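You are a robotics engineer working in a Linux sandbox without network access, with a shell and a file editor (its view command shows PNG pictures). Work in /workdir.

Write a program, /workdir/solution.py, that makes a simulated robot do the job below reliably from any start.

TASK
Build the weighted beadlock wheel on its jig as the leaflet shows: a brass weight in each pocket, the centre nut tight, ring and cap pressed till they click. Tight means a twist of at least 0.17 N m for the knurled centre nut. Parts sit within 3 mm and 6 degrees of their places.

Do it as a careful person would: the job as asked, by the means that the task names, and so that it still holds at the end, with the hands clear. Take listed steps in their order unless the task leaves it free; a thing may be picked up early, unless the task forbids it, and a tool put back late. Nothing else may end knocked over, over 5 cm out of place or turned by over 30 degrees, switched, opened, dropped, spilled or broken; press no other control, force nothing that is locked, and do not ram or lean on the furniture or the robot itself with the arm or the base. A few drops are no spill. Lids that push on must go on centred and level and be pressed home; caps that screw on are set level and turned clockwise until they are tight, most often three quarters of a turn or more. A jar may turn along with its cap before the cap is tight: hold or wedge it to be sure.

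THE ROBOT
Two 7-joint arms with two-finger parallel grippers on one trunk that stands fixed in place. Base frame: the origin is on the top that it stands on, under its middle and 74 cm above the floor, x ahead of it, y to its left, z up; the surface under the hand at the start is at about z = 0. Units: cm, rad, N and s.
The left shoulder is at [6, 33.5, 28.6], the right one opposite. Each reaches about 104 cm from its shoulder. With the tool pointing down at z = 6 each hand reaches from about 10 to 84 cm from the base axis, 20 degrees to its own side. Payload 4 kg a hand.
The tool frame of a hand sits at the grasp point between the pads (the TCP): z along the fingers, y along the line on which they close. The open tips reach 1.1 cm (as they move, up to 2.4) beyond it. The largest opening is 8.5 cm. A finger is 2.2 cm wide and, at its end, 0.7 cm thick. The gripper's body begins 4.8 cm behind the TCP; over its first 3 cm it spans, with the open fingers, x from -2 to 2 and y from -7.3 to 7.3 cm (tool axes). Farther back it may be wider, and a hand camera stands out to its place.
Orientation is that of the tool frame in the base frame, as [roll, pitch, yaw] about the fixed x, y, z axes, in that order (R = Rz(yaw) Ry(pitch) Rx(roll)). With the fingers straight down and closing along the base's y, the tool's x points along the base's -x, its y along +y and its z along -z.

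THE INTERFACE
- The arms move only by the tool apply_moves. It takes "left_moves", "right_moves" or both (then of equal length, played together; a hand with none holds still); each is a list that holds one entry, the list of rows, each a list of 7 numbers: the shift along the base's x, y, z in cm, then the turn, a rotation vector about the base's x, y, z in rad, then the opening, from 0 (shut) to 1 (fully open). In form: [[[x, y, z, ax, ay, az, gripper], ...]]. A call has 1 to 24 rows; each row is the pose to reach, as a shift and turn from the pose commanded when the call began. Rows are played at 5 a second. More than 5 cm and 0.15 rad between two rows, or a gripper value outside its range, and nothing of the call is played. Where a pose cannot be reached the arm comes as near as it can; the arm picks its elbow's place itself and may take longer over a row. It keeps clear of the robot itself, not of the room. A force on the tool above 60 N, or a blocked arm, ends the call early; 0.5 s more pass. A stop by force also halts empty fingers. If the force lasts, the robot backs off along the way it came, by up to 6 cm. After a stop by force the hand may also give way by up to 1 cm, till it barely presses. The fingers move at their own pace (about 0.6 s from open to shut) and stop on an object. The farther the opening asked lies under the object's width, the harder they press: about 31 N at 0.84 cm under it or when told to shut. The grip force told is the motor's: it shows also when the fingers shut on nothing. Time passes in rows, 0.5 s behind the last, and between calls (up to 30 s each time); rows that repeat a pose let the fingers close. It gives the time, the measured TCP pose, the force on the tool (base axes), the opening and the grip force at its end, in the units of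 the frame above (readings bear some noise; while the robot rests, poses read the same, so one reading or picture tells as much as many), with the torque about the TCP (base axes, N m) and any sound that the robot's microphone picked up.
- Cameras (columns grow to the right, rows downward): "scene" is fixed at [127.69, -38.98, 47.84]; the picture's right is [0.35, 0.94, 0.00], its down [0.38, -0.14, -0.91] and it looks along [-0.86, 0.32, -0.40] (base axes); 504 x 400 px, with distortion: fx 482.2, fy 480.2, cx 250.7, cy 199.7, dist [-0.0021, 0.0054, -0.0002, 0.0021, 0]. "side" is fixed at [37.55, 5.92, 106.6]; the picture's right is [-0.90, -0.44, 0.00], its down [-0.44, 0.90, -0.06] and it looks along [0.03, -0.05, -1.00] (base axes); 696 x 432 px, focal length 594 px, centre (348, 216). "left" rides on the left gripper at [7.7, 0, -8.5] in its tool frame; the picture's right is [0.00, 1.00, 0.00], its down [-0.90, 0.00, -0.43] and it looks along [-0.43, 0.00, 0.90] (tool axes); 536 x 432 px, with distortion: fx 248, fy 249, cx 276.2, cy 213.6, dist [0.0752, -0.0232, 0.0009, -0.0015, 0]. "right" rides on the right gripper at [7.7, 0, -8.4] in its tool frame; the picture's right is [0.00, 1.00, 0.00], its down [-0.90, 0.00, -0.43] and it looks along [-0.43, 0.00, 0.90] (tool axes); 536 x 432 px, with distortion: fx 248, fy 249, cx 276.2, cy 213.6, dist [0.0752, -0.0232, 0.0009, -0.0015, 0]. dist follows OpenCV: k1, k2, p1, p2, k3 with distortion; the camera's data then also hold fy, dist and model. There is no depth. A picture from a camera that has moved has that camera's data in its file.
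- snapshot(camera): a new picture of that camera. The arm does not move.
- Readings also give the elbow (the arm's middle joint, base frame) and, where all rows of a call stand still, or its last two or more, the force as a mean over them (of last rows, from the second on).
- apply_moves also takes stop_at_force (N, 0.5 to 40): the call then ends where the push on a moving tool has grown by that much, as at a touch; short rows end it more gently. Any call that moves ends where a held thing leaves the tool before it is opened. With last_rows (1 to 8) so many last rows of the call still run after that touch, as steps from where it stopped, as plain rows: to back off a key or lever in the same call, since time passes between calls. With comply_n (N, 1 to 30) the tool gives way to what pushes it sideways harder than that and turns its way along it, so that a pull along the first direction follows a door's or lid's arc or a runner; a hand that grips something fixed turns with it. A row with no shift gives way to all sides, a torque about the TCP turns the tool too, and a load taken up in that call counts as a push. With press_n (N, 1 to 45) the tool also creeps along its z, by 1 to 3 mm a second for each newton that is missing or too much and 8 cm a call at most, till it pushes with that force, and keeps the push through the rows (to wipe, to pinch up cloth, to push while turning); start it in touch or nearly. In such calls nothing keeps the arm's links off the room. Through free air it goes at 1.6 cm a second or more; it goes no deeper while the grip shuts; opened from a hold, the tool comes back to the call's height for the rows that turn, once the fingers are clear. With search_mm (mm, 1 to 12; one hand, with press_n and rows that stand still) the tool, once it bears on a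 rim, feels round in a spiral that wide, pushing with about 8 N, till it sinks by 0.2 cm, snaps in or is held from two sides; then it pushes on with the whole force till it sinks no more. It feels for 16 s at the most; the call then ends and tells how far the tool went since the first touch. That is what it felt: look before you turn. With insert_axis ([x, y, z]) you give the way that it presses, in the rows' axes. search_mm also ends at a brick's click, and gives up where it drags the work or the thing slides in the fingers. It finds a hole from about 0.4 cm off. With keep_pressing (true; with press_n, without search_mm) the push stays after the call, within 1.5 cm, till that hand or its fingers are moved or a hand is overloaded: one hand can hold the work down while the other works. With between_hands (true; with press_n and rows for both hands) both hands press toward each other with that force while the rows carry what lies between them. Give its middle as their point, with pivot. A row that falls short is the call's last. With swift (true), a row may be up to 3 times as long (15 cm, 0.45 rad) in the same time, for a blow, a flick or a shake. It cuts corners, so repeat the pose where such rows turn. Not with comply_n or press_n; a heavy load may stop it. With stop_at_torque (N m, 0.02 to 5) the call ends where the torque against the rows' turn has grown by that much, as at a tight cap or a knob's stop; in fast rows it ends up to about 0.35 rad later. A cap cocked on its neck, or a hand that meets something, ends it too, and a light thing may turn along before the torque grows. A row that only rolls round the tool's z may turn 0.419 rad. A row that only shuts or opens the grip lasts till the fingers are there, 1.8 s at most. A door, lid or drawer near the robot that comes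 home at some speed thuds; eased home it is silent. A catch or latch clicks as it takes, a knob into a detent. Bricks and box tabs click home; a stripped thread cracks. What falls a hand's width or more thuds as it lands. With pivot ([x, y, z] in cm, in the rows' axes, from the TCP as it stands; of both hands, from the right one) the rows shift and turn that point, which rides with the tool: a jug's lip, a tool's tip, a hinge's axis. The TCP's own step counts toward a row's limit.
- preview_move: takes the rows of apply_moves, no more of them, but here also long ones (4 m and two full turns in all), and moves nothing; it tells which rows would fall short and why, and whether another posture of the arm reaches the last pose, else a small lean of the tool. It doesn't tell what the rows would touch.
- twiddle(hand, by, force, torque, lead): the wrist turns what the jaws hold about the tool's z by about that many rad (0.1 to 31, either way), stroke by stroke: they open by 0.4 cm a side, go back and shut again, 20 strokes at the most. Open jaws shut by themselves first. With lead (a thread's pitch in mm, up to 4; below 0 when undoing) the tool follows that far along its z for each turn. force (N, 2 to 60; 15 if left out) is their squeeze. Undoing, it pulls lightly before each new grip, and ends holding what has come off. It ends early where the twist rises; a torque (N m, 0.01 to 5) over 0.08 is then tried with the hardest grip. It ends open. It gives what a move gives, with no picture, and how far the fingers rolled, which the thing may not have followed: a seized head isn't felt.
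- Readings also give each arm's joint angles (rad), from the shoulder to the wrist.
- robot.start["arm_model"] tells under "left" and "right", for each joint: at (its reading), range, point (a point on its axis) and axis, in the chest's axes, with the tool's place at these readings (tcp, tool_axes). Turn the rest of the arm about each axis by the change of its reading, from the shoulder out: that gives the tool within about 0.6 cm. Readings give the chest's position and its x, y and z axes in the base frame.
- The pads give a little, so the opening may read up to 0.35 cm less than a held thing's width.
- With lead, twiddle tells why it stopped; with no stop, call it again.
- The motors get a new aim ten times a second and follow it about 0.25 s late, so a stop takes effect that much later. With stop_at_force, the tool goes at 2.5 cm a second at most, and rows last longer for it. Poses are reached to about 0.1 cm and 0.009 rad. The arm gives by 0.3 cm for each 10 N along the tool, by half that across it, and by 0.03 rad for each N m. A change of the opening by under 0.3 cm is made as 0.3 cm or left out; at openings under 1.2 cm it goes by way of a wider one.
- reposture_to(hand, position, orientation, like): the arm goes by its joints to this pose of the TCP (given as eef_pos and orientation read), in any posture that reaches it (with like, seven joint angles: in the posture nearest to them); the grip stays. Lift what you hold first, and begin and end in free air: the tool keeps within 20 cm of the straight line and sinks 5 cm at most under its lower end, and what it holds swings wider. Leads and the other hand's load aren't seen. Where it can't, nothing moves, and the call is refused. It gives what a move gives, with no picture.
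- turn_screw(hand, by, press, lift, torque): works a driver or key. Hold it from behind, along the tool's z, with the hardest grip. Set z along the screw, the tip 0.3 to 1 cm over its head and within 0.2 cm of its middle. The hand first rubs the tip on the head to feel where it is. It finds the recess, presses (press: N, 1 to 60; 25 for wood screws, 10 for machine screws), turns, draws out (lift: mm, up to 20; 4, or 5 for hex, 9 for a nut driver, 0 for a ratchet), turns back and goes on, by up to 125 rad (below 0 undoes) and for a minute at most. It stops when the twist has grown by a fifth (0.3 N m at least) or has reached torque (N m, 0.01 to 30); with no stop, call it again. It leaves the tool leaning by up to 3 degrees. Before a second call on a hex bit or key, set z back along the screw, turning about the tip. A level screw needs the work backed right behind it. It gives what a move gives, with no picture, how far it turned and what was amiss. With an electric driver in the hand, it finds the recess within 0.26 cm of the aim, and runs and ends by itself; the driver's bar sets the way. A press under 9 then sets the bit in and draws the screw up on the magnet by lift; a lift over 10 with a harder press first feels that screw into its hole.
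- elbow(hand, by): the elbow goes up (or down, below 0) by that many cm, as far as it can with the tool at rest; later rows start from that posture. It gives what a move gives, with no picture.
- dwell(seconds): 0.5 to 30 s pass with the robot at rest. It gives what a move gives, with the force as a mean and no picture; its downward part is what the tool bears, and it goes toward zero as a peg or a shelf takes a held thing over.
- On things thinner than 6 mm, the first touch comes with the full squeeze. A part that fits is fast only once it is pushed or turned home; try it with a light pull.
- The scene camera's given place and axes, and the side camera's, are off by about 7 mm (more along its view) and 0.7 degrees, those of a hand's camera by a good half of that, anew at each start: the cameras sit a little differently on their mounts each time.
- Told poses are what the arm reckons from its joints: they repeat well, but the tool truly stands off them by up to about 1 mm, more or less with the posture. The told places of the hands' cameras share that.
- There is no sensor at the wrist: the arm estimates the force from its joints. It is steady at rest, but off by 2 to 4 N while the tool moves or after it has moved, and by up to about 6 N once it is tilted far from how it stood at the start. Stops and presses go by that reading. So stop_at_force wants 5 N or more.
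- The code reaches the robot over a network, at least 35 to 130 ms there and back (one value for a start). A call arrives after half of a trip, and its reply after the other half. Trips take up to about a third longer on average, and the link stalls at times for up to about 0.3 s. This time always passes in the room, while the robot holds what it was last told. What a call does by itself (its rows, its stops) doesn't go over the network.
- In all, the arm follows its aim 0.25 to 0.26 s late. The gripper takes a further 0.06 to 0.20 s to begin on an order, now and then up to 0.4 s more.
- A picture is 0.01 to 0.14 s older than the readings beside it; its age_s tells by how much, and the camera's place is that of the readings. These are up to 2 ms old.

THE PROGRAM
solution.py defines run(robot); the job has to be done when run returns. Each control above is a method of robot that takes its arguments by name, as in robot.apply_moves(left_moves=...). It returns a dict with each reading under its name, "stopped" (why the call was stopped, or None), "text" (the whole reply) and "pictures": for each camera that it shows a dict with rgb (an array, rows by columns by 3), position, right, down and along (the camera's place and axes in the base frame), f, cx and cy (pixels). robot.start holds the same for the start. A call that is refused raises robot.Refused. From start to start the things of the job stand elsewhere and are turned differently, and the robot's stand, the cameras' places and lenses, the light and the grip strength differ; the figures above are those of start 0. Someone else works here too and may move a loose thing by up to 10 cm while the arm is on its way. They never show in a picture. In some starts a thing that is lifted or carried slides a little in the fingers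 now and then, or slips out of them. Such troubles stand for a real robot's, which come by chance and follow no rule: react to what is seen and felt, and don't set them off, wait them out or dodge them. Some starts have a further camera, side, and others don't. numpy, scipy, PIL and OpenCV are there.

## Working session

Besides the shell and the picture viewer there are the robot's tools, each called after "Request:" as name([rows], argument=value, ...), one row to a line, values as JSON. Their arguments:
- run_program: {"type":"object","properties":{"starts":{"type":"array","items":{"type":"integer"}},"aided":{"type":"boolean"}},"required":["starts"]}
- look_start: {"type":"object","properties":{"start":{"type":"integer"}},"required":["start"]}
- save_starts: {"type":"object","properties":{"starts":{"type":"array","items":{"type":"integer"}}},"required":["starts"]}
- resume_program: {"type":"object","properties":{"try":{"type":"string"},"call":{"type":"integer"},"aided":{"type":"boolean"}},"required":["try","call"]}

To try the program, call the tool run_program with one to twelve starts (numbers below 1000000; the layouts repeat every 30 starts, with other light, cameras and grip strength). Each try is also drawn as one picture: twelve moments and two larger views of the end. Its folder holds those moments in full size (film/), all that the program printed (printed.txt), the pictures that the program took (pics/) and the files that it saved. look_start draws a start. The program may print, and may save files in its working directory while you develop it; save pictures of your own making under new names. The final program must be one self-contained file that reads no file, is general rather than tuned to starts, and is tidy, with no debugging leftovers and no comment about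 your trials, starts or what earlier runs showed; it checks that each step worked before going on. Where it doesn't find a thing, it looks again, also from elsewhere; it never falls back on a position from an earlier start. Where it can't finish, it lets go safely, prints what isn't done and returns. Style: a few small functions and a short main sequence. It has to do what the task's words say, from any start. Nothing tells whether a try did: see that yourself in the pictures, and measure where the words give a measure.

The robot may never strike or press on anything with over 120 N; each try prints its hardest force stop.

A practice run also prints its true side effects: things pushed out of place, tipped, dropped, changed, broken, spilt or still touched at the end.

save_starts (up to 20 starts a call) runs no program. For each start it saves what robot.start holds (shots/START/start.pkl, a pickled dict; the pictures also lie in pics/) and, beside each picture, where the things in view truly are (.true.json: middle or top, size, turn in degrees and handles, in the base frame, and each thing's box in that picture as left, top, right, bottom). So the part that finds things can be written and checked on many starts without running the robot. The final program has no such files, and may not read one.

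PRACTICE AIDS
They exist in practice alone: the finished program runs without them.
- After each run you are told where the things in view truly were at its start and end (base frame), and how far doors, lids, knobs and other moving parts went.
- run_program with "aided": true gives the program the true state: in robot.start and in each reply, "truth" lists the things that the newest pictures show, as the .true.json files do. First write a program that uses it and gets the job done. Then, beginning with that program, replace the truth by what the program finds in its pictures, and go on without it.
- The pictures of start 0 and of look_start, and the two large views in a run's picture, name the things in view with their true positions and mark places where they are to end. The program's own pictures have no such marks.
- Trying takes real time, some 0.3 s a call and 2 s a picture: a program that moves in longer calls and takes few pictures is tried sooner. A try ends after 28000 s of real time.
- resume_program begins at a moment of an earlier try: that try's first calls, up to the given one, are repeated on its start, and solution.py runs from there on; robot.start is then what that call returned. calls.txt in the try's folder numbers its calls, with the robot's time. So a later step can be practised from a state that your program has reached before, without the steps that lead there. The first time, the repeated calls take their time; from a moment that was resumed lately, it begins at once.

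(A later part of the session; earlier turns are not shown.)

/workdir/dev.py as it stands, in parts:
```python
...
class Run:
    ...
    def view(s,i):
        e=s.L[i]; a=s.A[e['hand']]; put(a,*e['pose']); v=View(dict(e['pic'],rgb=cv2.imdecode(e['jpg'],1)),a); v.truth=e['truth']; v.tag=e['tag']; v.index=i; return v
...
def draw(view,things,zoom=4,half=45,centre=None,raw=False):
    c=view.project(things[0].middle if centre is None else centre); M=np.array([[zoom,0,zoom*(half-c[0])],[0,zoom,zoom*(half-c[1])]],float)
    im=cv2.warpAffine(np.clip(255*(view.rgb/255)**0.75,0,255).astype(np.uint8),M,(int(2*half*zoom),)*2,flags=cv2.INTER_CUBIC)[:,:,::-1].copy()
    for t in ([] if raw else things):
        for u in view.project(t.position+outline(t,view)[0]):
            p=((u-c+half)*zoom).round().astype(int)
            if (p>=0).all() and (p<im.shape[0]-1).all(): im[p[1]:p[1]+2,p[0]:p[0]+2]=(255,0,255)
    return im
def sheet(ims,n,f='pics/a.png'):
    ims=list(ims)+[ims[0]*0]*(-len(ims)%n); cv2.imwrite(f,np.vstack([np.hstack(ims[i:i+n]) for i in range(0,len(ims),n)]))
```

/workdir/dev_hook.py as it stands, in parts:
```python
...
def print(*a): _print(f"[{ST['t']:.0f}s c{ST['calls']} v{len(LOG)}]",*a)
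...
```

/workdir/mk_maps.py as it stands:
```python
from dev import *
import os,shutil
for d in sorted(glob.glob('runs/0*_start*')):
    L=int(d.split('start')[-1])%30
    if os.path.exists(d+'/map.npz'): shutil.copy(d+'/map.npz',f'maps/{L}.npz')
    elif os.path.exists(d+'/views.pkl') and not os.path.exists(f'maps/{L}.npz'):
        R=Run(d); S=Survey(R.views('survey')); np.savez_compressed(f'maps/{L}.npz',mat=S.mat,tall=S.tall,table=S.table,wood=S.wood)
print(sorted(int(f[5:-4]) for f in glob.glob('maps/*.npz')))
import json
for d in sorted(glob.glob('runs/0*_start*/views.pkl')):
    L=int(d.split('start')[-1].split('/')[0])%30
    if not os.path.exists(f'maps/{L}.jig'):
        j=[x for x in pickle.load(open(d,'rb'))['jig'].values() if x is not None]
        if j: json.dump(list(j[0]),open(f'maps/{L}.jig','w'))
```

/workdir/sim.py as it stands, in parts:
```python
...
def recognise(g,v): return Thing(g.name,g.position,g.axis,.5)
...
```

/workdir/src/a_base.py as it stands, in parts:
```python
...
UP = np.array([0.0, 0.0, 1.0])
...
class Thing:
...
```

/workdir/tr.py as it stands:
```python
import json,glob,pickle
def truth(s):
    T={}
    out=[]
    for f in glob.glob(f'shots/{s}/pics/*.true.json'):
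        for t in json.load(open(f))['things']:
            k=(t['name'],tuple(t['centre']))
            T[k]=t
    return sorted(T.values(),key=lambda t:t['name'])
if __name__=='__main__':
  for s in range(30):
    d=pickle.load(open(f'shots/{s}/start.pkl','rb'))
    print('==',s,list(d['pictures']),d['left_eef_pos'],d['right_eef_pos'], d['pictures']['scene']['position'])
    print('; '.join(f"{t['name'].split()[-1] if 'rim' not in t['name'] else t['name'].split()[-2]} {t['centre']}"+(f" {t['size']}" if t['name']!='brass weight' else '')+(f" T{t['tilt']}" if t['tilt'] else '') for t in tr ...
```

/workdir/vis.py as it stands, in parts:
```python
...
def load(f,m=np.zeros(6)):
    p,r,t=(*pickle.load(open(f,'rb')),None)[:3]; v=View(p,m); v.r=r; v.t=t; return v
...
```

Request:
run_program(starts=[2,6,9,10,12,13,14,15], aided=true)

```text
start 2: the program ran to its end; ended at 121 s after 39 calls; force stops 0; side effects: none; picture: runs/022_start2/film.png
truly, at the start (base frame, cm): hex hub middle [43.3, 19.2, 3.9], turned -107.0 degrees; brass disc middle [15.3, -3.5, 0.4], turned -25.0 degrees; inner rim middle [14.2, 23.9, 0.9], turned 101.0 degrees; trail tyre middle [43.9, 34.3, 1.9], turned -71.0 degrees; retaining plate middle [35.8, 8.3, 0.6], turned 79.0 degrees; spoked outer rim middle [15.6, -20.7, 0.6], turned 0.0 degrees; brass weight middle [41.3, 7.7, 1.1], turned -10.0 degrees; brass weight middle [16.2, 4.5, 1.1], turned -65.0 degrees; brass weight middle [16.8, 10.0, 1.1], turned -96.0 degrees; brass weight middle [27.6, -9.7, 1.1], turned 81.0 degrees; brass weight middle [35.4, 15.8, 1.1], turned 33.0 degrees; brass weight middle [28.0, 40.6, 1.1], turned 48.0 degrees; beadlock ring middle [37.1, -15.4, 2.5], turned -86.0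 degrees; knurled centre nut middle [30.0, 1.1, 0.8], turned 12.0 degrees; hub cap middle [25.6, -32.1, 0.6], turned -66.0 degrees; leaflet middle [57.4, 2.2, 13.3], turned -94.0 degrees
truly, at the end (base frame, cm): hex hub middle [43.3, 19.2, 3.9], turned -107.0 degrees; brass disc middle [15.3, -3.5, 0.4], turned -25.0 degrees; inner rim middle [14.2, 23.9, 0.9], turned 101.0 degrees; trail tyre middle [43.9, 34.3, 1.9], turned -71.0 degrees; retaining plate middle [35.8, 8.3, 0.6], turned 79.0 degrees; spoked outer rim middle [15.6, -20.7, 0.6], turned 0.0 degrees; brass weight middle [41.3, 7.7, 1.1], turned -10.0 degrees; brass weight middle [16.2, 4.5, 1.1], turned -65.0 degrees; brass weight middle [16.8, 10.0, 1.1], turned -96.0 degrees; brass weight middle [27.6, -9.7, 1.1], turned 81.0 degrees; brass weight middle [35.4, 15.8, 1.1], turned 33.0 degrees; brass weight middle [28.0, 40.6, 1.1], turned 48.0 degrees; beadlock ring middle [37.1, -15.4, 2.5], turned -86.0 degrees; knurled centre nut middle [30.0, 1.1, 0.8], turned 12.0 degrees; hub cap middle [25.6, -32.1, 0.6], turned -66.0 degrees; ring rest middle [36.8, -11.2, 1.1], turned -86.0 degrees

start 6: the program ran to its end; ended at 84 s after 21 calls; force stops 0; side effects: none; picture: runs/022_start6/film.png
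truly, at the start (base frame, cm): hex hub middle [32.9, -3.4, 3.9], turned -108.0 degrees; brass disc middle [22.1, -47.2, 0.4], turned 30.0 degrees; inner rim middle [14.2, -8.9, 0.9], turned 141.0 degrees; trail tyre middle [37.0, 24.7, 1.9], turned -135.0 degrees; retaining plate middle [36.2, -10.5, 0.6], turned -60.0 degrees; spoked outer rim middle [4.2, -13.8, 0.6], turned 31.0 degrees; brass weight middle [26.4, -7.4, 1.9], turned 170.0 degrees; brass weight middle [15.7, 0.3, 1.1], turned -22.0 degrees; brass weight middle [33.4, 9.1, 1.1], turned 3.0 degrees; brass weight middle [26.4, -13.2, 1.9], turned 111.0 degrees; brass weight middle [16.1, -15.8, 1.1], turned -134.0 degrees; brass weight middle [10.6, 6.0, 1.1], turned 115.0 degrees; beadlock ring middle [27.7, -31.1, 2.5], turned -105.0 degrees; knurled centre nut middle [36.3, -49.7, 0.8], turned -24.0 degrees; hub cap middle [37.5, -27.8, 0.6], turned -16.0 degrees; ring rest middle [28.7, -27.0, 1.1], turned -105.0 degrees
truly, at the end (base frame, cm): hex hub middle [32.9, -3.4, 3.9], turned -108.0 degrees; brass disc middle [22.1, -47.2, 0.4], turned 30.0 degrees; inner rim middle [14.2, -8.9, 0.9], turned 141.0 degrees; trail tyre middle [37.0, 24.7, 1.9], turned -135.0 degrees; retaining plate middle [36.2, -10.5, 0.6], turned -60.0 degrees; spoked outer rim middle [4.2, -13.8, 0.6], turned 31.0 degrees; brass weight middle [26.4, -7.4, 1.9], turned 170.0 degrees; brass weight middle [15.7, 0.3, 1.1], turned -22.0 degrees; brass weight middle [33.4, 9.1, 1.1], turned 3.0 degrees; brass weight middle [26.4, -13.2, 1.9], turned 111.0 degrees; brass weight middle [16.1, -15.8, 1.1], turned -134.0 degrees; brass weight middle [10.6, 6.0, 1.1], turned 115.0 degrees; beadlock ring middle [27.7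, -31.1, 2.5], turned -105.0 degrees; knurled centre nut middle [36.3, -49.7, 0.8], turned -24.0 degrees; hub cap middle [37.5, -27.8, 0.6], turned -16.0 degrees; leaflet middle [56.4, -18.0, 13.3], turned -82.0 degrees

start 9: the program ran to its end; ended at 1212 s after 599 calls; force stops 0; side effects: none; picture: runs/022_start9/film.png
truly, at the start (base frame, cm): hex hub middle [18.1, -30.0, 3.9], turned -135.0 degrees; brass disc middle [17.7, -4.3, 0.4], turned 90.0 degrees; inner rim middle [43.9, 1.6, 0.9], turned 58.0 degrees; trail tyre middle [28.6, 30.9, 1.9], turned 17.0 degrees; retaining plate middle [25.0, 5.3, 0.6], turned 60.0 degrees; spoked outer rim middle [30.0, -32.4, 0.6], turned -99.0 degrees; brass weight middle [43.4, 24.8, 1.1], turned 147.0 degrees; brass weight middle [43.6, -8.1, 1.1], turned -130.0 degrees; brass weight middle [26.2, -11.2, 1.1], turned -10.0 degrees; brass weight middle [17.6, -2.4, 1.8], turned 41.0 degrees; brass weight middle [19.4, 10.7, 1.1], turned -134.0 degrees; brass weight middle [31.2, -26.5, 1.1], turned 23.0 degrees; beadlock ring middle [33.4, -17.6, 2.5], turned -103.0 degrees; knurled centre nut middle [49.4, -24.3, 0.8], turned -65.0 degrees; hub cap middle [27.3, -5.4, 0.6], turned 88.0 degrees; leaflet middle [62.5, 9.1, 13.3], turned -99.0 degrees
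truly, at the end (base frame, cm): hex hub middle [30.5, 0.0, 6.1], turned -153.0 degrees; brass disc middle [30.5, 0.0, 3.6], turned 92.0 degrees; inner rim middle [30.5, -0.1, 4.9], turned 25.0 degrees; trail tyre middle [30.5, -0.1, 6.3], turned -11.0 degrees; retaining plate middle [30.5, 0.0, 7.1], turned 2.0 degrees; spoked outer rim middle [30.5, 0.0, 8.4], turned -86.0 degrees; brass weight middle [31.8, -0.9, 5.5], turned 135.0 degrees; brass weight middle [29.3, 0.9, 5.5], turned -9.0 degrees; brass weight middle [30.4, -1.6, 5.5], turned -151.0 degrees; brass weight middle [29.1, -0.7, 5.5], turned -10.0 degrees; brass weight middle [31.9, 0.6, 5.5], turned 171.0 degrees; brass weight middle [30.6, 1.5, 5.5], turned 97.0 degrees; beadlock ring middle [30.5, 0.0, 8.9], turned -143.0 degrees; knurled centre nut middle [30.5, 0.0, 9.7], turned -50.0 degrees; hub cap middle [30.5, 0.0, 10.7], turned 158.0 degrees

start 10: the program ran to its end; ended at 365 s after 207 calls; force stops 0; side effects: none; picture: runs/022_start10/film.png
truly, at the start (base frame, cm): hex hub middle [39.4, 12.0, 3.9], turned -141.0 degrees; brass disc middle [45.3, -27.6, 0.4], turned -147.0 degrees; inner rim middle [40.8, 2.1, 0.9], turned -16.0 degrees; trail tyre middle [14.1, 14.9, 1.9], turned 66.0 degrees; retaining plate middle [16.1, -9.0, 0.6], turned -153.0 degrees; spoked outer rim middle [61.7, -0.7, 0.6], turned 76.0 degrees; brass weight middle [18.0, -2.3, 1.1], turned -150.0 degrees; brass weight middle [47.6, -13.9, 1.1], turned -22.0 degrees; brass weight middle [38.9, -19.4, 1.1], turned -122.0 degrees; brass weight middle [48.7, -7.1, 1.9], turned -5.0 degrees; brass weight middle [24.1, 4.6, 1.1], turned -154.0 degrees; brass weight middle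 [26.4, -14.4, 1.1], turned 67.0 degrees; beadlock ring middle [66.4, 9.6, 2.5], turned 7.0 degrees; knurled centre nut middle [62.1, -7.2, 0.8], turned 157.0 degrees; hub cap middle [68.6, -23.8, 0.6], turned 45.0 degrees; leaflet middle [52.8, 27.3, 13.3], turned 1.0 degrees
truly, at the end (base frame, cm): hex hub middle [45.0, -4.5, 6.1], turned -120.0 degrees; brass disc middle [45.1, -4.5, 3.7], turned -119.0 degrees; inner rim middle [45.1, -4.5, 4.9], turned -78.0 degrees; trail tyre middle [14.1, 14.9, 1.9], turned 66.0 degrees; retaining plate middle [16.1, -9.0, 0.6], turned -153.0 degrees; spoked outer rim middle [61.7, -0.7, 0.6], turned 76.0 degrees; brass weight middle [18.0, -2.3, 1.1], turned -150.0 degrees; brass weight middle [47.6, -13.9, 1.1], turned -22.0 degrees; brass weight middle [38.9, -19.4, 1.1], turned -122.0 degrees; brass weight middle [54.0, -8.0, 1.1], turned 21.0 degrees; brass weight middle [24.1, 4.6, 1.1], turned -154.0 degrees; brass weight middle [26.4, -14.4, 1.1], turned 67.0 degrees; beadlock ring middle [66.4, 9.6, 2.5], turned 7.0 degrees; knurled centre nut middle [62.1, -7.2, 0.8], turned 157.0 degrees; hub cap middle [68.6, -23.8, 0.6], turned 45.0 degrees; leaflet middle [52.8, 27.3, 13.3], turned 1.0 degrees

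start 12: the program ran to its end; ended at 1214 s after 659 calls; force stops 0; side effects: none; picture: runs/022_start12/film.png
truly, at the start (base frame, cm): hex hub middle [29.5, -9.7, 3.9], turned 98.0 degrees; brass disc middle [23.1, -8.1, 0.4], turned 177.0 degrees; inner rim middle [21.4, 1.7, 0.9], turned -16.0 degrees; trail tyre middle [37.5, 28.6, 1.9], turned -88.0 degrees; retaining plate middle [41.2, 18.9, 0.6], turned -90.0 degrees; spoked outer rim middle [21.2, -32.3, 0.6], turned -13.0 degrees; brass weight middle [23.4, 8.8, 1.1], turned 168.0 degrees; brass weight middle [15.1, 10.4, 1.1], turned -140.0 degrees; brass weight middle [20.9, 19.2, 1.1], turned 82.0 degrees; brass weight middle [40.9, 9.7, 1.1], turned -7.0 degrees; brass weight middle [32.4, 39.2, 1.1], turned -176.0 degrees; brass weight middle [31.8, 2.0, 1.9], turned -171.0 degrees; beadlock ring middle [42.9, -16.7, 2.5], turned -94.0 degrees; knurled centre nut middle [28.6, -16.7, 0.8], turned 128.0 degrees; hub cap middle [43.9, -36.1, 0.6], turned -115.0 degrees; ring rest middle [43.2, -12.6, 1.1], turned -94.0 degrees
truly, at the end (base frame, cm): hex hub middle [30.5, 0.0, 6.1], turned 145.0 degrees; brass disc middle [30.5, 0.0, 3.6], turned 157.0 degrees; inner rim middle [30.5, 0.0, 4.9], turned -3.0 degrees; trail tyre middle [30.5, -0.1, 6.3], turned -140.0 degrees; retaining plate middle [30.5, 0.0, 7.1], turned -120.0 degrees; spoked outer rim middle [30.5, 0.0, 8.4], turned 18.0 degrees; brass weight middle [31.4, 1.3, 5.5], turned 159.0 degrees; brass weight middle [29.0, 0.0, 5.5], turned -37.0 degrees; brass weight middle [29.7, -1.3, 5.5], turned 70.0 degrees; brass weight middle [29.8, 1.3, 5.5], turned 61.0 degrees; brass weight middle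 [31.2, -1.4, 5.5], turned 131.0 degrees; brass weight middle [32.1, -0.1, 5.5], turned 120.0 degrees; beadlock ring middle [30.5, 0.0, 8.9], turned -71.0 degrees; knurled centre nut middle [30.5, 0.0, 9.7], turned 114.0 degrees; hub cap middle [30.5, 0.0, 10.7], turned -57.0 degrees

start 13: the program ran to its end; ended at 917 s after 466 calls; force stops 1, the hardest at 68 N; side effects: none; picture: runs/022_start13/film.png
truly, at the start (base frame, cm): hex hub middle [37.5, -17.7, 3.9], turned 145.0 degrees; brass disc middle [30.2, -20.4, 0.4], turned -5.0 degrees; inner rim middle [14.4, 17.6, 0.9], turned -100.0 degrees; trail tyre middle [55.2, 19.6, 1.9], turned -113.0 degrees; retaining plate middle [35.0, 22.7, 0.6], turned -1.0 degrees; spoked outer rim middle [13.7, -10.7, 0.6], turned 1.0 degrees; brass weight middle [38.5, -4.2, 1.1], turned -11.0 degrees; brass weight middle [22.5, -6.1, 1.1], turned -121.0 degrees; brass weight middle [23.6, -12.7, 1.1], turned 74.0 degrees; brass weight middle [41.6, -16.2, 1.1], turned -164.0 degrees; brass weight middle [42.7, 4.9, 1.1], turned -131.0 degrees; brass weight middle [52.5, 3.2, 1.1], turned 28.0 degrees; beadlock ring middle [43.4, -35.0, 2.5], turned -64.0 degrees; knurled centre nut middle [19.8, -32.8, 0.8], turned 74.0 degrees; hub cap middle [21.6, -48.0, 0.6], turned 100.0 degrees; ring rest middle [41.5, -31.2, 1.1], turned -64.0 degrees
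truly, at the end (base frame, cm): hex hub middle [30.5, -10.0, 6.1], turned -150.0 degrees; brass disc middle [30.5, -10.1, 3.7], turned 6.0 degrees; inner rim middle [30.5, -10.1, 4.9], turned -147.0 degrees; trail tyre middle [55.2, 19.6, 1.9], turned -113.0 degrees; retaining plate middle [35.0, 22.7, 0.6], turned -1.0 degrees; spoked outer rim middle [13.7, -10.7, 0.6], turned 1.0 degrees; brass weight middle [30.5, -8.5, 5.5], turned 36.0 degrees; brass weight middle [31.8, -9.2, 5.5], turned -141.0 degrees; brass weight middle [37.0, -23.8, 0.5], turned 136.0 degrees; brass weight middle [31.9, -10.8, 5.5], turned 156.0 degrees; brass weight middle [29.2, -9.3, 5.5], turned -14.0 degrees; brass weight middle [30.1, -11.7, 6.3], turned -96.0 degrees; beadlock ring middle [43.4, -35.0, 2.5], turned -64.0 degrees; knurled centre nut middle [19.8, -32.8, 0.8], turned 74.0 degrees; hub cap middle [21.6, -48.0, 0.6], turned 100.0 degrees; ring rest middle [41.5, -31.2, 1.1], turned -64.0 degrees

start 14: the program ran to its end; ended at 1821 s after 849 calls; force stops 0; side effects: centre nut on the floor; picture: runs/022_start14/film.png
truly, at the start (base frame, cm): hex hub middle [41.7, -15.9, 3.9], turned -160.0 degrees; brass disc middle [47.9, -41.9, 0.4], turned -132.0 degrees; inner rim middle [39.2, -8.5, 0.9], turned 170.0 degrees; trail tyre middle [48.5, 22.2, 1.9], turned -76.0 degrees; retaining plate middle [11.5, -3.5, 0.6], turned 108.0 degrees; spoked outer rim middle [24.9, -15.7, 0.6], turned -49.0 degrees; brass weight middle [30.1, -24.6, 1.1], turned 141.0 degrees; brass weight middle [26.8, -2.6, 1.1], turned -148.0 degrees; brass weight middle [16.8, 14.4, 1.1], turned 91.0 degrees; brass weight middle [35.0, -2.9, 1.1],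 turned -157.0 degrees; brass weight middle [19.5, -22.6, 1.1], turned 2.0 degrees; brass weight middle [25.1, 19.5, 1.1], turned 19.0 degrees; beadlock ring middle [37.5, -32.0, 2.5], turned -95.0 degrees; knurled centre nut middle [21.9, -42.7, 0.8], turned 40.0 degrees; hub cap middle [37.6, -47.4, 0.6], turned -144.0 degrees; leaflet middle [61.4, -10.1, 13.3], turned -89.0 degrees
truly, at the end (base frame, cm): hex hub middle [30.5, -10.0, 6.1], turned -95.0 degrees; brass disc middle [30.5, -10.0, 3.7], turned -87.0 degrees; inner rim middle [30.5, -10.0, 4.9], turned 172.0 degrees; trail tyre middle [30.5, -10.0, 6.3], turned -129.0 degrees; retaining plate middle [30.5, -10.0, 7.2], turned 134.0 degrees; spoked outer rim middle [30.5, -10.0, 8.4], turned 20.0 degrees; brass weight middle [32.1, -10.2, 5.5], turned 116.0 degrees; brass weight middle [31.1, -11.4, 5.5], turned -58.0 degrees; brass weight middle [31.5, -8.8, 5.5], turned 130.0 degrees; brass weight middle [29.9, -8.5, 5.5], turned 61.0 degrees; beadlock ring middle [30.5, -10.0, 8.9], turned -135.0 degrees; knurled centre nut middle [21.3, -109.2, -72.8], turned -113.0 degrees; hub cap middle [37.6, -47.4, 0.6], turned -144.0 degrees

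start 15: the program ran to its end; ended at 1076 s after 500 calls; force stops 0; side effects: none; picture: runs/022_start15/film.png
truly, at the start (base frame, cm): hex hub middle [27.7, -28.9, 3.9], turned -119.0 degrees; brass disc middle [15.6, -5.9, 0.4], turned 98.0 degrees; inner rim middle [42.0, -8.9, 0.9], turned 119.0 degrees; trail tyre middle [39.2, 27.7, 1.9], turned -171.0 degrees; retaining plate middle [12.8, 4.5, 0.6], turned 57.0 degrees; spoked outer rim middle [36.2, -49.1, 0.6], turned 72.0 degrees; brass weight middle [29.2, -18.2, 1.1], turned -146.0 degrees; brass weight middle [19.1, -13.4, 1.1], turned 157.0 degrees; brass weight middle [16.3, 22.4, 1.1], turned 78.0 degrees; brass weight middle [36.8, -1.3, 1.1], turned 99.0 degrees; brass weight middle [27.9, -8.8, 1.9], turned -92.0 degrees; brass weight middle [27.2, 19.3, 1.1], turned 151.0 degrees; beadlock ring middle [39.1, -31.1, 2.5], turned -69.0 degrees; knurled centre nut middle [22.5, -23.3, 0.8], turned 149.0 degrees; hub cap middle [24.8, -4.0, 0.6], turned -160.0 degrees; leaflet middle [60.5, -15.7, 13.3], turned -88.0 degrees
truly, at the end (base frame, cm): hex hub middle [30.5, -10.0, 6.1], turned -90.0 degrees; brass disc middle [30.5, -10.0, 3.6], turned 114.0 degrees; inner rim middle [30.5, -10.0, 4.9], turned 106.0 degrees; trail tyre middle [30.6, -10.0, 6.3], turned 136.0 degrees; retaining plate middle [30.5, -10.0, 7.1], turned 66.0 degrees; spoked outer rim middle [30.6, -10.1, 8.4], turned 143.0 degrees; brass weight middle [31.7, -8.9, 5.5], turned -128.0 degrees; brass weight middle [29.1, -9.7, 5.5], turned 43.0 degrees; brass weight middle [32.1, -10.4, 5.5], turned -3.0 degrees; brass weight middle [31.0, -11.6, 5.5], turned -17.0 degrees; brass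 weight middle [30.1, -8.6, 5.5], turned 44.0 degrees; brass weight middle [29.5, -11.2, 5.5], turned 125.0 degrees; beadlock ring middle [30.6, -10.1, 8.9], turned 36.0 degrees; knurled centre nut middle [30.5, -10.0, 9.7], turned 144.0 degrees; hub cap middle [30.5, -10.0, 10.7], turned 114.0 degrees
```

```bash
cd /workdir; python3 mk_maps.py
for s in 2 6 10; do echo "=== $s"; cut -c1-250 runs/022_start$s/log.txt | tail -9; done
```

```text
=== 2
[104s c35 v8]     ~  l  [27.58, 1.83, 33.17] F [-1.8, -0.7, -0.1] ['left hand out of reach, approached as far as the arm can: row 24 (row 24: joint 1 at its end (1 is at the shoulder); short by 1.2 cm and 0.087 rad)'] [3.06, -0.548, 1.531, 1.634, 0.5
[104s c35 v8]     ~ POSTURE left [3.06, -0.548, 1.531, 1.634, 0.557, 1.527, 1.354] [27.58, 1.83, 33.17]
[104s c35 v8] Trying again: the left arm found no way to [27.  1. 33.].
[111s c37 v8]     ~ POSTURE left [2.443, -0.229, 2.337, 1.532, 0.159, 1.449, -0.112] [44.99, 33.24, 35.04]
[116s c38 v8]     ~  l  [27.62, 1.85, 33.09] F [-0.4, -1.1, 0.5] ['left hand out of reach, approached as far as the arm can: row 24 (row 24: joint 1 at its end (1 is at the shoulder); short by 1.3 cm and 0.105 rad)'] [3.058, -0.543, 1.545, 1.632, 0.5
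[116s c38 v8]     ~ POSTURE left [3.058, -0.543, 1.545, 1.632, 0.546, 1.52, 1.363] [27.62, 1.85, 33.09]
[116s c38 v8] Stopped, as the left arm found no way to [27.  1. 33.]. Not done: hub, disc, inner rim, weight, plate, tyre, outer rim, ring, nut, cap.
[121s c39 v8]     ~ POSTURE left [2.403, -0.244, 2.265, 1.532, 0.188, 1.457, -0.143] [44.96, 33.21, 35.01]
[121s c39 v8] wall 116 cpu 2
=== 6
[67s c17 v0]     ~  r  [27.7, -1.88, 33.17] F [1.0, 0.3, 1.2] ['right hand out of reach, approached as far as the arm can: row 24 (row 24: joint 1 at its end (1 is at the shoulder); short by 1.4 cm and 0.035 rad)'] [3.061, -0.483, 1.625, 1.625, 0.483
[67s c17 v0]     ~ POSTURE right [3.061, -0.483, 1.625, 1.625, 0.483, 1.492, -2.44] [27.7, -1.88, 33.17]
[67s c17 v0] Trying again: the right arm found no way to [27. -1. 33.].
[73s c19 v0]     ~ POSTURE right [2.225, -0.806, 1.276, 1.532, 0.787, 1.81, -0.841] [44.99, -33.21, 35.08]
[79s c20 v0]     ~  r  [27.8, -1.95, 33.13] F [1.5, 2.2, 0.2] ['right hand out of reach, approached as far as the arm can: row 24 (row 24: joint 1 at its end (1 is at the shoulder); short by 1.5 cm and 0.035 rad)'] [3.058, -0.443, 1.679, 1.627, 0.442
[79s c20 v0]     ~ POSTURE right [3.058, -0.443, 1.679, 1.627, 0.442, 1.466, -2.374] [27.8, -1.95, 33.13]
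[79s c20 v0] Stopped, as the right arm found no way to [27. -1. 33.]. Not done: hub, disc, inner rim, weight, plate, tyre, outer rim, ring, nut, cap.
[84s c21 v0]     ~ POSTURE right [2.222, -0.812, 1.269, 1.538, 0.791, 1.806, -0.834] [45.04, -33.25, 35.0]
[84s c21 v0] wall 70 cpu 1
=== 10
[336s c192 v65]   inspect weight[ 38.88 -19.45] -> weight[ 38.89 -19.5    0.  ] q0.41 err[-0.01 -0.1   0.  ]
[340s c194 v66] Trying again: the weight has moved.
[340s c194 v66] == weight
[347s c198 v68]   inspect weight[ 38.89 -19.5 ] -> weight[ 38.87 -19.43   0.  ] q0.44 err[-0.03 -0.03  0.  ]
[351s c200 v69] Trying again: the weight has moved.
[351s c200 v69] == weight
[358s c204 v71]   inspect weight[ 38.87 -19.43] -> weight[ 38.88 -19.43   0.  ] q0.42 err[-0.02 -0.03  0.  ]
[362s c206 v72] Stopped, as the weight has moved. Not done: weight, plate, tyre, outer rim, ring, nut, cap.
[365s c207 v72] wall 416 cpu 18Traceback (most recent call last):
  File "/workdir/mk_maps.py", line 7, in <module>
    R=Run(d); S=Survey(R.views('survey')); np.savez_compressed(f'maps/{L}.npz',mat=S.mat,tall=S.tall,table=S.table,wood=S.wood)
                ~~~~~~^^^^^^^^^^^^^^^^^^^
  File "src/c_survey.py", line 25, in __init__
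    self.layers = {z: overlay(views, GRID, z) for z in heights}
                      ~~~~~~~^^^^^^^^^^^^^^^^
  File "src/b_view.py", line 73, in overlay
    return {name: (sums[name] / (total + 0.3 * (name != 'mat'))).astype(np.float32) for name in COLOURS}
                  ^^^^^^^^^^^^^^^^^^^^^^^^^^^^^^^^^^^^^^^^^^^^^^^^^^^^^
AttributeError: 'float' object has no attribute 'astype'
```

```bash
cd /workdir && for s in 9 12 13 14 15; do echo "=== $s"; grep -E "Trying|Stopped|built|left the tool|POSTURE|thud|Traceback|wall|reach" runs/022_start$s/log.txt | cut -c1-220 | head -20; done
```

```text
=== 9
[27s c9 v2]     ~ POSTURE right [0.059, 0.562, -1.525, 1.578, 0.562, 1.536, 1.403] [26.57, -1.26, 32.98]
[30s c11 v3]     ~ POSTURE right [-0.529, 0.606, -1.569, 1.567, 0.604, 1.576, 1.557] [41.03, -18.52, 33.03]
[148s c73 v30]     ~ POSTURE right [0.161, 1.038, -1.407, 1.88, 1.089, 1.276, 1.208] [30.75, 0.01, 11.03]
[149s c75 v31]     ~ POSTURE right [-0.042, 1.012, -1.499, 1.822, 1.038, 1.381, 1.422] [36.71, -5.05, 15.01]
[580s c322 v89] Trying again: a weight did not go into its pocket.
[803s c465 v129]     ~ POSTURE left [0.476, 0.363, 1.382, 1.614, -0.36, 1.464, -1.463] [39.41, 51.45, 33.13]
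[942s c543 v145]     ~  r  [30.5, -0.18, 12.9] F [0.8, 0.2, -2.0] ['stopped in row 1 (right hand): the held thing left the tool'] 
[1207s c598 v155] The wheel is built.
[1212s c599 v155] wall 2051 cpu 36
=== 12
[248s c135 v41] Trying again: the hub did not go into its socket.
[328s c190 v46] Trying again: the hub did not go into its socket.
[359s c211 v51] Trying again: the hub has slid in the fingers.
[390s c233 v56] Trying again: the hub has slid in the fingers.
[723s c469 v107] Trying again: the weight has slid in the fingers.
[947s c603 v137]     ~  l  [30.47, 0.13, 12.89] F [0.6, -0.2, -1.2] ['stopped in row 1 (left hand): the held thing left the tool'] 
[1209s c658 v147] The wheel is built.
[1214s c659 v147] wall 2080 cpu 33
=== 13
[330s c186 v58] Trying again: a weight did not stay in its pocket.
[410s c211 v63] Trying again: a weight did not go into its pocket.
[665s c339 v90] Trying again: a weight did not go into its pocket.
[745s c374 v96] Trying again: a weight did not stay in its pocket.
[882s c445 v122] Trying again: the weight cannot be gripped where it is.
[888s c449 v124] Trying again: the weight cannot be gripped where it is.
[894s c453 v126] Trying again: the weight cannot be gripped where it is.
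[900s c457 v128] Trying again: the weight cannot be gripped where it is.
[906s c461 v130] Trying again: the weight cannot be gripped where it is.
[912s c465 v132] Stopped, as the weight cannot be gripped where it is. Not done: weight, plate, tyre, outer rim, ring, nut, cap.
[917s c466 v132] wall 1418 cpu 32
=== 14
[731s c421 v108]     ~  r  [30.4, -10.02, 13.01] F [-1.0, -0.3, -1.5] ['stopped in row 1 (right hand): the held thing left the tool'] 
[835s c461 v117]     ~ twiddle l {'by': 12.5, 'lead': 1.25, 'force': 15, 'torque': 0.25} [30.37, -9.91, 12.06] F [0.2, -0.4, 0.4] ['heard: thud, thud', 'fingers rolled: 3.491', 'strokes: 2', 'stopped: the grip shut on no
[990s c479 v117] Trying again: the nut did not come tight.
[1148s c552 v149] Trying again: the nut was not found.
[1314s c626 v181] Trying again: the nut was not found.
[1480s c700 v213] Trying again: the nut was not found.
[1541s c725 v223]     ~ POSTURE right [0.065, 0.501, -1.44, 1.58, 0.496, 1.494, 1.782] [26.54, -1.29, 32.93]
[1543s c727 v224]     ~ POSTURE right [-0.525, 0.524, -1.461, 1.569, 0.52, 1.52, 1.943] [40.93, -18.39, 33.03]
[1584s c743 v231]     ~ POSTURE right [0.066, 0.543, -1.497, 1.576, 0.543, 1.524, 1.122] [26.47, -1.16, 32.94]
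[1587s c745 v232]     ~ POSTURE right [-0.525, 0.593, -1.548, 1.566, 0.59, 1.567, 1.281] [41.0, -18.47, 32.98]
[1648s c774 v245] Trying again: the nut was not found.
[1708s c799 v255]     ~ POSTURE right [0.127, 0.81, -1.815, 1.573, 0.796, 1.749, 1.436] [26.48, -1.18, 33.01]
[1710s c801 v256]     ~ POSTURE right [-0.475, 0.819, -1.817, 1.564, 0.796, 1.754, 1.63] [41.08, -18.45, 33.05]
[1750s c817 v263]     ~ POSTURE right [0.094, 0.702, -1.691, 1.569, 0.702, 1.653, 0.948] [26.51, -1.19, 33.04]
[1753s c819 v264]     ~ POSTURE right [-0.49, 0.789, -1.787, 1.571, 0.775, 1.719, 1.065] [41.07, -18.45, 32.94]
[1814s c848 v277] Stopped, as the nut was not found. Not done: cap.
[1820s c849 v277] wall 2550 cpu 79
=== 15
[724s c419 v108]     ~  r  [30.35, -10.14, 13.18] F [-0.6, 1.4, -0.8] ['stopped in row 1 (right hand): the held thing left the tool'] 
[1022s c473 v116] Trying again: the fingers missed the cap.
[1071s c499 v121] The wheel is built.
[1076s c500 v121] wall 1881 cpu 26
```

```bash
cd /workdir && sed -i "s/elif os.path.exists(d+'\/views.pkl') and not/elif '022' not in d and os.path.exists(d+'\/views.pkl') and not/" mk_maps.py && python3 mk_maps.py; for s in 2 6; do echo "=== $s"; cut -c1-200 runs/022_start$s/log.txt | head -5; python3 -c "
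import pickle; d=pickle.load(open('shots/$s/start.pkl','rb'))
for h in ('left','right'): print(h,d[h+'_eef_pos'],d[h+'_joint angles'],d[h+'_elbow'])"; done; echo; sed -n '/== hub/,/== disc/p' runs/022_start12/log.txt | cut -c1-230 | head -60
```

```text
[0, 1, 2, 5, 7, 8, 9, 10, 12, 13, 14, 15, 24, 25]
=== 2
[6s c1 v0]     ~ POSTURE left [2.285, -0.321, 2.018, 1.538, 0.288, 1.47, 0.223] [45.2, 32.5, 34.66]
[7s c2 v0]     ~ POSTURE left [2.33, -0.269, 2.147, 1.536, 0.229, 1.461, -0.188] [44.99, 33.15, 35.02]
[58s c23 v8]     ~  l  [27.38, 1.83, 33.03] F [1.0, -1.3, 0.1] ['left hand out of reach, approached as far as the arm can: row 24 (row 24: joint 1 at its end (1 is at the shoulder); short by 1.1 cm an
[58s c23 v8]     ~ POSTURE left [3.063, -0.522, 1.571, 1.634, 0.522, 1.51, 1.4] [27.38, 1.83, 33.03]
[58s c23 v8] Trying again: the left arm found no way to [27.  1. 33.].
left [46.13, 28.72, 27.3] [2.34, -0.86, 1.41, 1.693, 0.846, 1.611, 2.175] [28.69, 54.79, 56.49]
right [44.66, -10.97, 32.86] [0.215, 0.36, -0.445, 1.384, 0.154, 1.431, 2.485] [20.4, -30.5, 68.1]
=== 6
[6s c1 v0]     ~ POSTURE right [2.316, -0.244, 2.145, 1.562, 0.208, 1.445, 0.066] [44.32, -32.75, 34.86]
[7s c2 v0]     ~ POSTURE right [2.382, -0.25, 2.234, 1.532, 0.195, 1.459, -0.161] [44.95, -33.2, 35.03]
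[19s c5 v0]     ~  r  [27.18, -1.87, 33.07] F [0.8, 1.9, 1.3] ['right hand out of reach, approached as far as the arm can: row 24 (row 24: joint 1 at its end (1 is at the shoulder); short by 0.9 cm an
[19s c5 v0]     ~ POSTURE right [3.06, -0.508, 1.581, 1.637, 0.508, 1.501, -2.484] [27.18, -1.87, 33.07]
[19s c5 v0] Trying again: the right arm found no way to [27. -1. 33.].
left [36.45, 9.33, 34.84] [0.422, 0.192, -0.291, 1.52, 0.056, 1.438, 2.424] [13.4, 30.3, 69.89]
right [35.73, -28.94, 33.65] [1.969, -0.565, 1.185, 1.812, 0.52, 1.566, 2.292] [15.38, -53.01, 64.4]

[178s c95 v36] == hub
[186s c99 v38]   inspect hub[29.75 -9.25] -> hub[29.43 -9.59  0.  ] q0.27 err[-0.07  0.11  0.  ]
[195s c106 v40]   sight -0.15 q0.15 err[-0.07 -0.02  0.  ] o1.39
[197s c107 v40]   picked right rel0.0 tilt0 off0 gap1.1 o1.39 load hub[0.02 0.   3.7 ] ax[-0. -0. -1.] q0.00
[198s c109 v41]   sight -0.15 q0.15 err[-0.05 -0.04 -0.04] o1.39
[204s c115 v41]     ~  r  [30.44, -0.05, 6.56] F [0.4, 0.4, 2.4] ['stopped in row 8 (right hand): F'] 
[212s c116 v41]     ~  r {'press_n': 6, 'stop_at_torque': 0.1} [30.52, -0.04, 6.59] F [-0.1, 0.0, 1.8] ['stopped in row 24 (right hand): the torque grew by the amount asked'] 
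[214s c118 v41]     ~  r  [30.48, 0.07, 6.72] F [0.0, 0.6, 2.1] ['stopped in row 7 (right hand): F'] 
[220s c119 v41]     ~  r {'press_n': 6, 'stop_at_torque': 0.1} [30.53, 0.23, 6.72] F [-1.3, 0.4, 6.6] [] 
[225s c123 v41]     ~  r  [30.39, 0.01, 6.61] F [-0.3, 0.8, 0.8] ['stopped in row 7 (right hand): F'] 
[228s c124 v41]     ~  r {'press_n': 6, 'stop_at_torque': 0.1} [30.44, 0.01, 6.63] F [-1.2, 0.8, 3.0] ['stopped in row 8 (right hand): the torque grew by the amount asked'] 
[231s c127 v41]     ~  r  [30.45, -0.1, 6.6] F [0.6, 1.5, 3.4] ['stopped in row 8 (right hand): F'] 
[233s c128 v41]     ~  r {'press_n': 6, 'stop_at_torque': 0.1} [30.38, -0.02, 6.61] F [1.6, -0.2, 4.0] ['stopped in row 4 (right hand): the torque grew by the amount asked'] 
[237s c131 v41]     ~  r  [30.46, -0.05, 6.58] F [0.5, 0.8, 3.3] ['stopped in row 8 (right hand): F'] 
[239s c132 v41]     ~  r {'press_n': 6, 'stop_at_torque': 0.1} [30.48, -0.08, 6.58] F [-0.5, 2.6, 3.8] ['stopped in row 7 (right hand): the torque grew by the amount asked'] 
[242s c134 v41]     ~  r  [30.47, -0.03, 6.62] F [-0.4, 1.7, 4.0] ['stopped in row 7 (right hand): F'] 
[248s c135 v41]     ~  r {'press_n': 6, 'stop_at_torque': 0.1} [30.46, 0.06, 6.59] F [-6.0, -3.0, 5.3] [] 
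[248s c135 v41] Trying again: the hub did not go into its socket.
[256s c139 v41]     ~  r  [39.96, 4.04, 3.71] F [-0.6, 1.3, 2.5] ['stopped in row 12 (right hand): F'] 
[259s c141 v41]   put down hub[40.  4.  0.] q0.00
[259s c141 v41] == hub
[267s c145 v43]   inspect hub[40.  4.] -> hub[39.94  4.11  0.  ] q0.27 err[-0.06  0.11  0.  ]
[277s c154 v45]   sight -0.21 q0.12 err[-0.11 -0.05  0.  ] o1.39
[279s c155 v45]   picked right rel0.0 tilt0 off0 gap1.1 o1.39 load hub[-0.07  0.    3.72] ax[ 0.  0. -1.] q0.00
[280s c157 v46]   sight -0.06 q0.12 err[-0.07 -0.12 -0.02] o1.39
[287s c164 v46]     ~  r  [30.49, 0.04, 6.65] F [-1.3, 0.6, 3.0] ['stopped in row 7 (right hand): F'] 
[289s c165 v46]     ~  r {'press_n': 6, 'stop_at_torque': 0.1} [30.46, 0.03, 6.66] F [-0.1, 0.0, 3.6] ['stopped in row 6 (right hand): the torque grew by the amount asked'] 
[292s c169 v46]     ~  r  [30.51, 0.16, 6.73] F [-0.9, 1.4, 3.1] ['stopped in row 5 (right hand): F'] 
[298s c170 v46]     ~  r {'press_n': 6, 'stop_at_torque': 0.1} [30.43, 0.04, 6.59] F [-1.1, 1.0, 7.2] [] 
[302s c174 v46]     ~  r  [30.4, 0.0, 6.61] F [0.1, 1.6, 4.3] ['stopped in row 7 (right hand): F'] 
[304s c175 v46]     ~  r {'press_n': 6, 'stop_at_torque': 0.1} [30.44, 0.05, 6.64] F [0.2, 1.5, 1.7] ['stopped in row 4 (right hand): the torque grew by the amount asked'] 
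[308s c179 v46]     ~  r  [30.44, 0.01, 6.61] F [0.8, 1.1, 2.8] ['stopped in row 8 (right hand): F'] 
[314s c180 v46]     ~  r {'press_n': 6, 'stop_at_torque': 0.1} [30.46, 0.01, 6.63] F [1.5, 2.1, 4.3] [] 
[318s c184 v46]     ~  r  [30.56, -0.03, 6.73] F [-0.6, 0.4, 4.6] ['stopped in row 5 (right hand): F'] 
[322s c185 v46]     ~  r {'press_n': 6, 'stop_at_torque': 0.1} [30.45, -0.05, 6.58] F [-0.9, 2.0, 3.4] ['stopped in row 16 (right hand): the torque grew by the amount asked'] 
[326s c189 v46]     ~  r  [30.49, 0.03, 6.61] F [-1.2, 1.8, 4.1] ['stopped in row 8 (right hand): F'] 
[328s c190 v46]     ~  r {'press_n': 6, 'stop_at_torque': 0.1} [30.54, 0.04, 6.62] F [-0.8, 0.2, 2.4] ['stopped in row 4 (right hand): the torque grew by the amount asked'] 
[328s c190 v46] Trying again: the hub did not go into its socket.
[337s c194 v46]     ~  r  [40.03, 3.98, 3.74] F [-0.9, 0.3, 4.4] ['stopped in row 12 (right hand): F'] 
[339s c196 v46]   put down hub[40.  4.  0.] q0.00
[339s c196 v46] == hub
[347s c200 v48]   inspect hub[40.  4.] -> hub[40.02  4.09  0.  ] q0.27 err[-0.08  0.09  0.  ]
[356s c208 v50]   sight 0.90 q0.10 err[-0.11 -0.09 -0.  ] o1.37
[358s c209 v50]   picked right rel0.0 tilt0 off0 gap1.1 o1.37 load hub[-0.05  0.    3.71] ax[ 0.01 -0.   -1.  ] q0.00
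[359s c211 v51]   sight -0.18 q0.11 err[-0.05 -0.04  0.02] o1.37
[359s c211 v51] Trying again: the hub has slid in the fingers.
[367s c215 v51]     ~  r  [40.01, 3.98, 3.76] F [-0.4, 0.6, 3.5] ['stopped in row 13 (right hand): F'] 
[369s c217 v51]   put down hub[40.  4.  0.] q0.00
[369s c217 v51] == hub
[377s c221 v53]   inspect hub[40.  4.] -> hub[39.98  4.09  0.  ] q0.27 err[-0.12  0.09  0.  ]
[387s c230 v55]   sight 0.90 q0.10 err[-0.01 -0.02  0.  ] o1.37
[388s c231 v55]   picked right rel0.0 tilt0 off0 gap1.1 o1.37 load hub[-0.01  0.    3.7 ] ax[ 0. -0. -1.] q0.00
[390s c233 v56]   sight -0.18 q0.11 err[-0.07 -0.03  0.05] o1.37
[390s c233 v56] Trying again: the hub has slid in the fingers.
[397s c237 v56]     ~  r  [39.98, 4.0, 3.71] F [1.9, 3.4, 3.6] ['stopped in row 11 (right hand): F'] 
[399s c239 v56]   put down hub[40.  4.  0.] q0.00
[399s c239 v56] == hub
[407s c243 v58]   inspect hub[40.  4.] -> hub[40.   4.1  0. ] q0.29 err[-0.   0.1  0. ]
[418s c252 v60]   sight -0.12 q0.10 err[-0.08 -0.05 -0.  ] o1.37
[419s c253 v60]   picked right rel0.0 tilt0 off0 gap1.1 o1.37 load hub[0.07 0.   3.68] ax[ 0.  0. -1.] q0.00
```

```bash
cd /workdir && python3 - <<'E'
exec(open('dev.py').read())
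for s in range(30):
    d=pickle.load(open(f'shots/{s}/start.pkl','rb'))
    for h in ('left','right'):
        q=d[h+'_joint angles']
        if q[1]<0.1 or abs(q[0])>1 or abs(q[2])>1: print(s,h,np.round(q,1))
ims=[]
for s in (12,9,15):
    R=Run(f'runs/022_start{s}')
    V=[R.view(i) for i,e in enumerate(R.L) if 'hub' in e['tag']][:5]
    for v in V[1:5]:
        e=R.L[v.index]
        if e['load']: t=Thing('hub',v.hand[0]+v.hand[1]@e['load'][1])
        else: t=recognise(Thing('hub',np.array([x for x in v.truth if x['name']=='hex hub'][0]['centre'])*[1,1,0]),V[:2])
        ims.append(draw(v,[t],zoom=4,half=34,centre=t.position+1.5*UP,raw=(v is V[2] or v is V[4])))
sheet(ims,4)
E
```

```text
1 right [ 2.1 -0.6  1.3  1.8  0.5  1.5  2.3]
2 left [ 2.3 -0.9  1.4  1.7  0.8  1.6  2.2]
3 right [-0.6  0.6 -1.3  1.5  0.6  1.5  2.4]
5 right [-0.4  0.6 -1.1  1.4  0.5  1.5  2.4]
6 right [ 2.  -0.6  1.2  1.8  0.5  1.6  2.3]
8 left [-0.7  0.6 -1.3  1.7  0.6  1.3  2.4]
9 right [-0.5  0.5 -1.1  1.5  0.5  1.4  2.5]
11 right [-0.5  0.6 -1.2  1.4  0.5  1.5  2.5]
12 left [-0.7  0.5 -1.2  1.6  0.5  1.4  2.5]
13 right [ 0.8  0.4  1.3  1.6 -0.3  1.4 -2.6]
15 right [ 0.4  0.4  1.   1.5 -0.4  1.4 -2.5]
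17 right [-0.6  0.5 -1.3  1.4  0.5  1.6  2.5]
18 right [-0.5  0.5 -1.1  1.5  0.5  1.4  2.5]
19 left [ 0.6  0.4  1.1  1.4 -0.4  1.5 -2.7]
20 right [-0.6  0.6 -1.2  1.5  0.5  1.4  2.4]
21 right [-0.7  0.5 -1.4  1.4  0.5  1.6  2.5]
22 right [ 2.1 -0.5  1.3  1.7  0.5  1.6  2.3]
25 right [ 2.1 -0.5  1.3  1.7  0.5  1.6  2.3]
26 right [-0.4  0.6 -1.   1.6  0.5  1.3  2.4]
28 left [-0.7  0.5 -1.3  1.6  0.5  1.4  2.6]
29 right [-0.7  0.7 -1.5  1.7  0.7  1.4  2.3]
```

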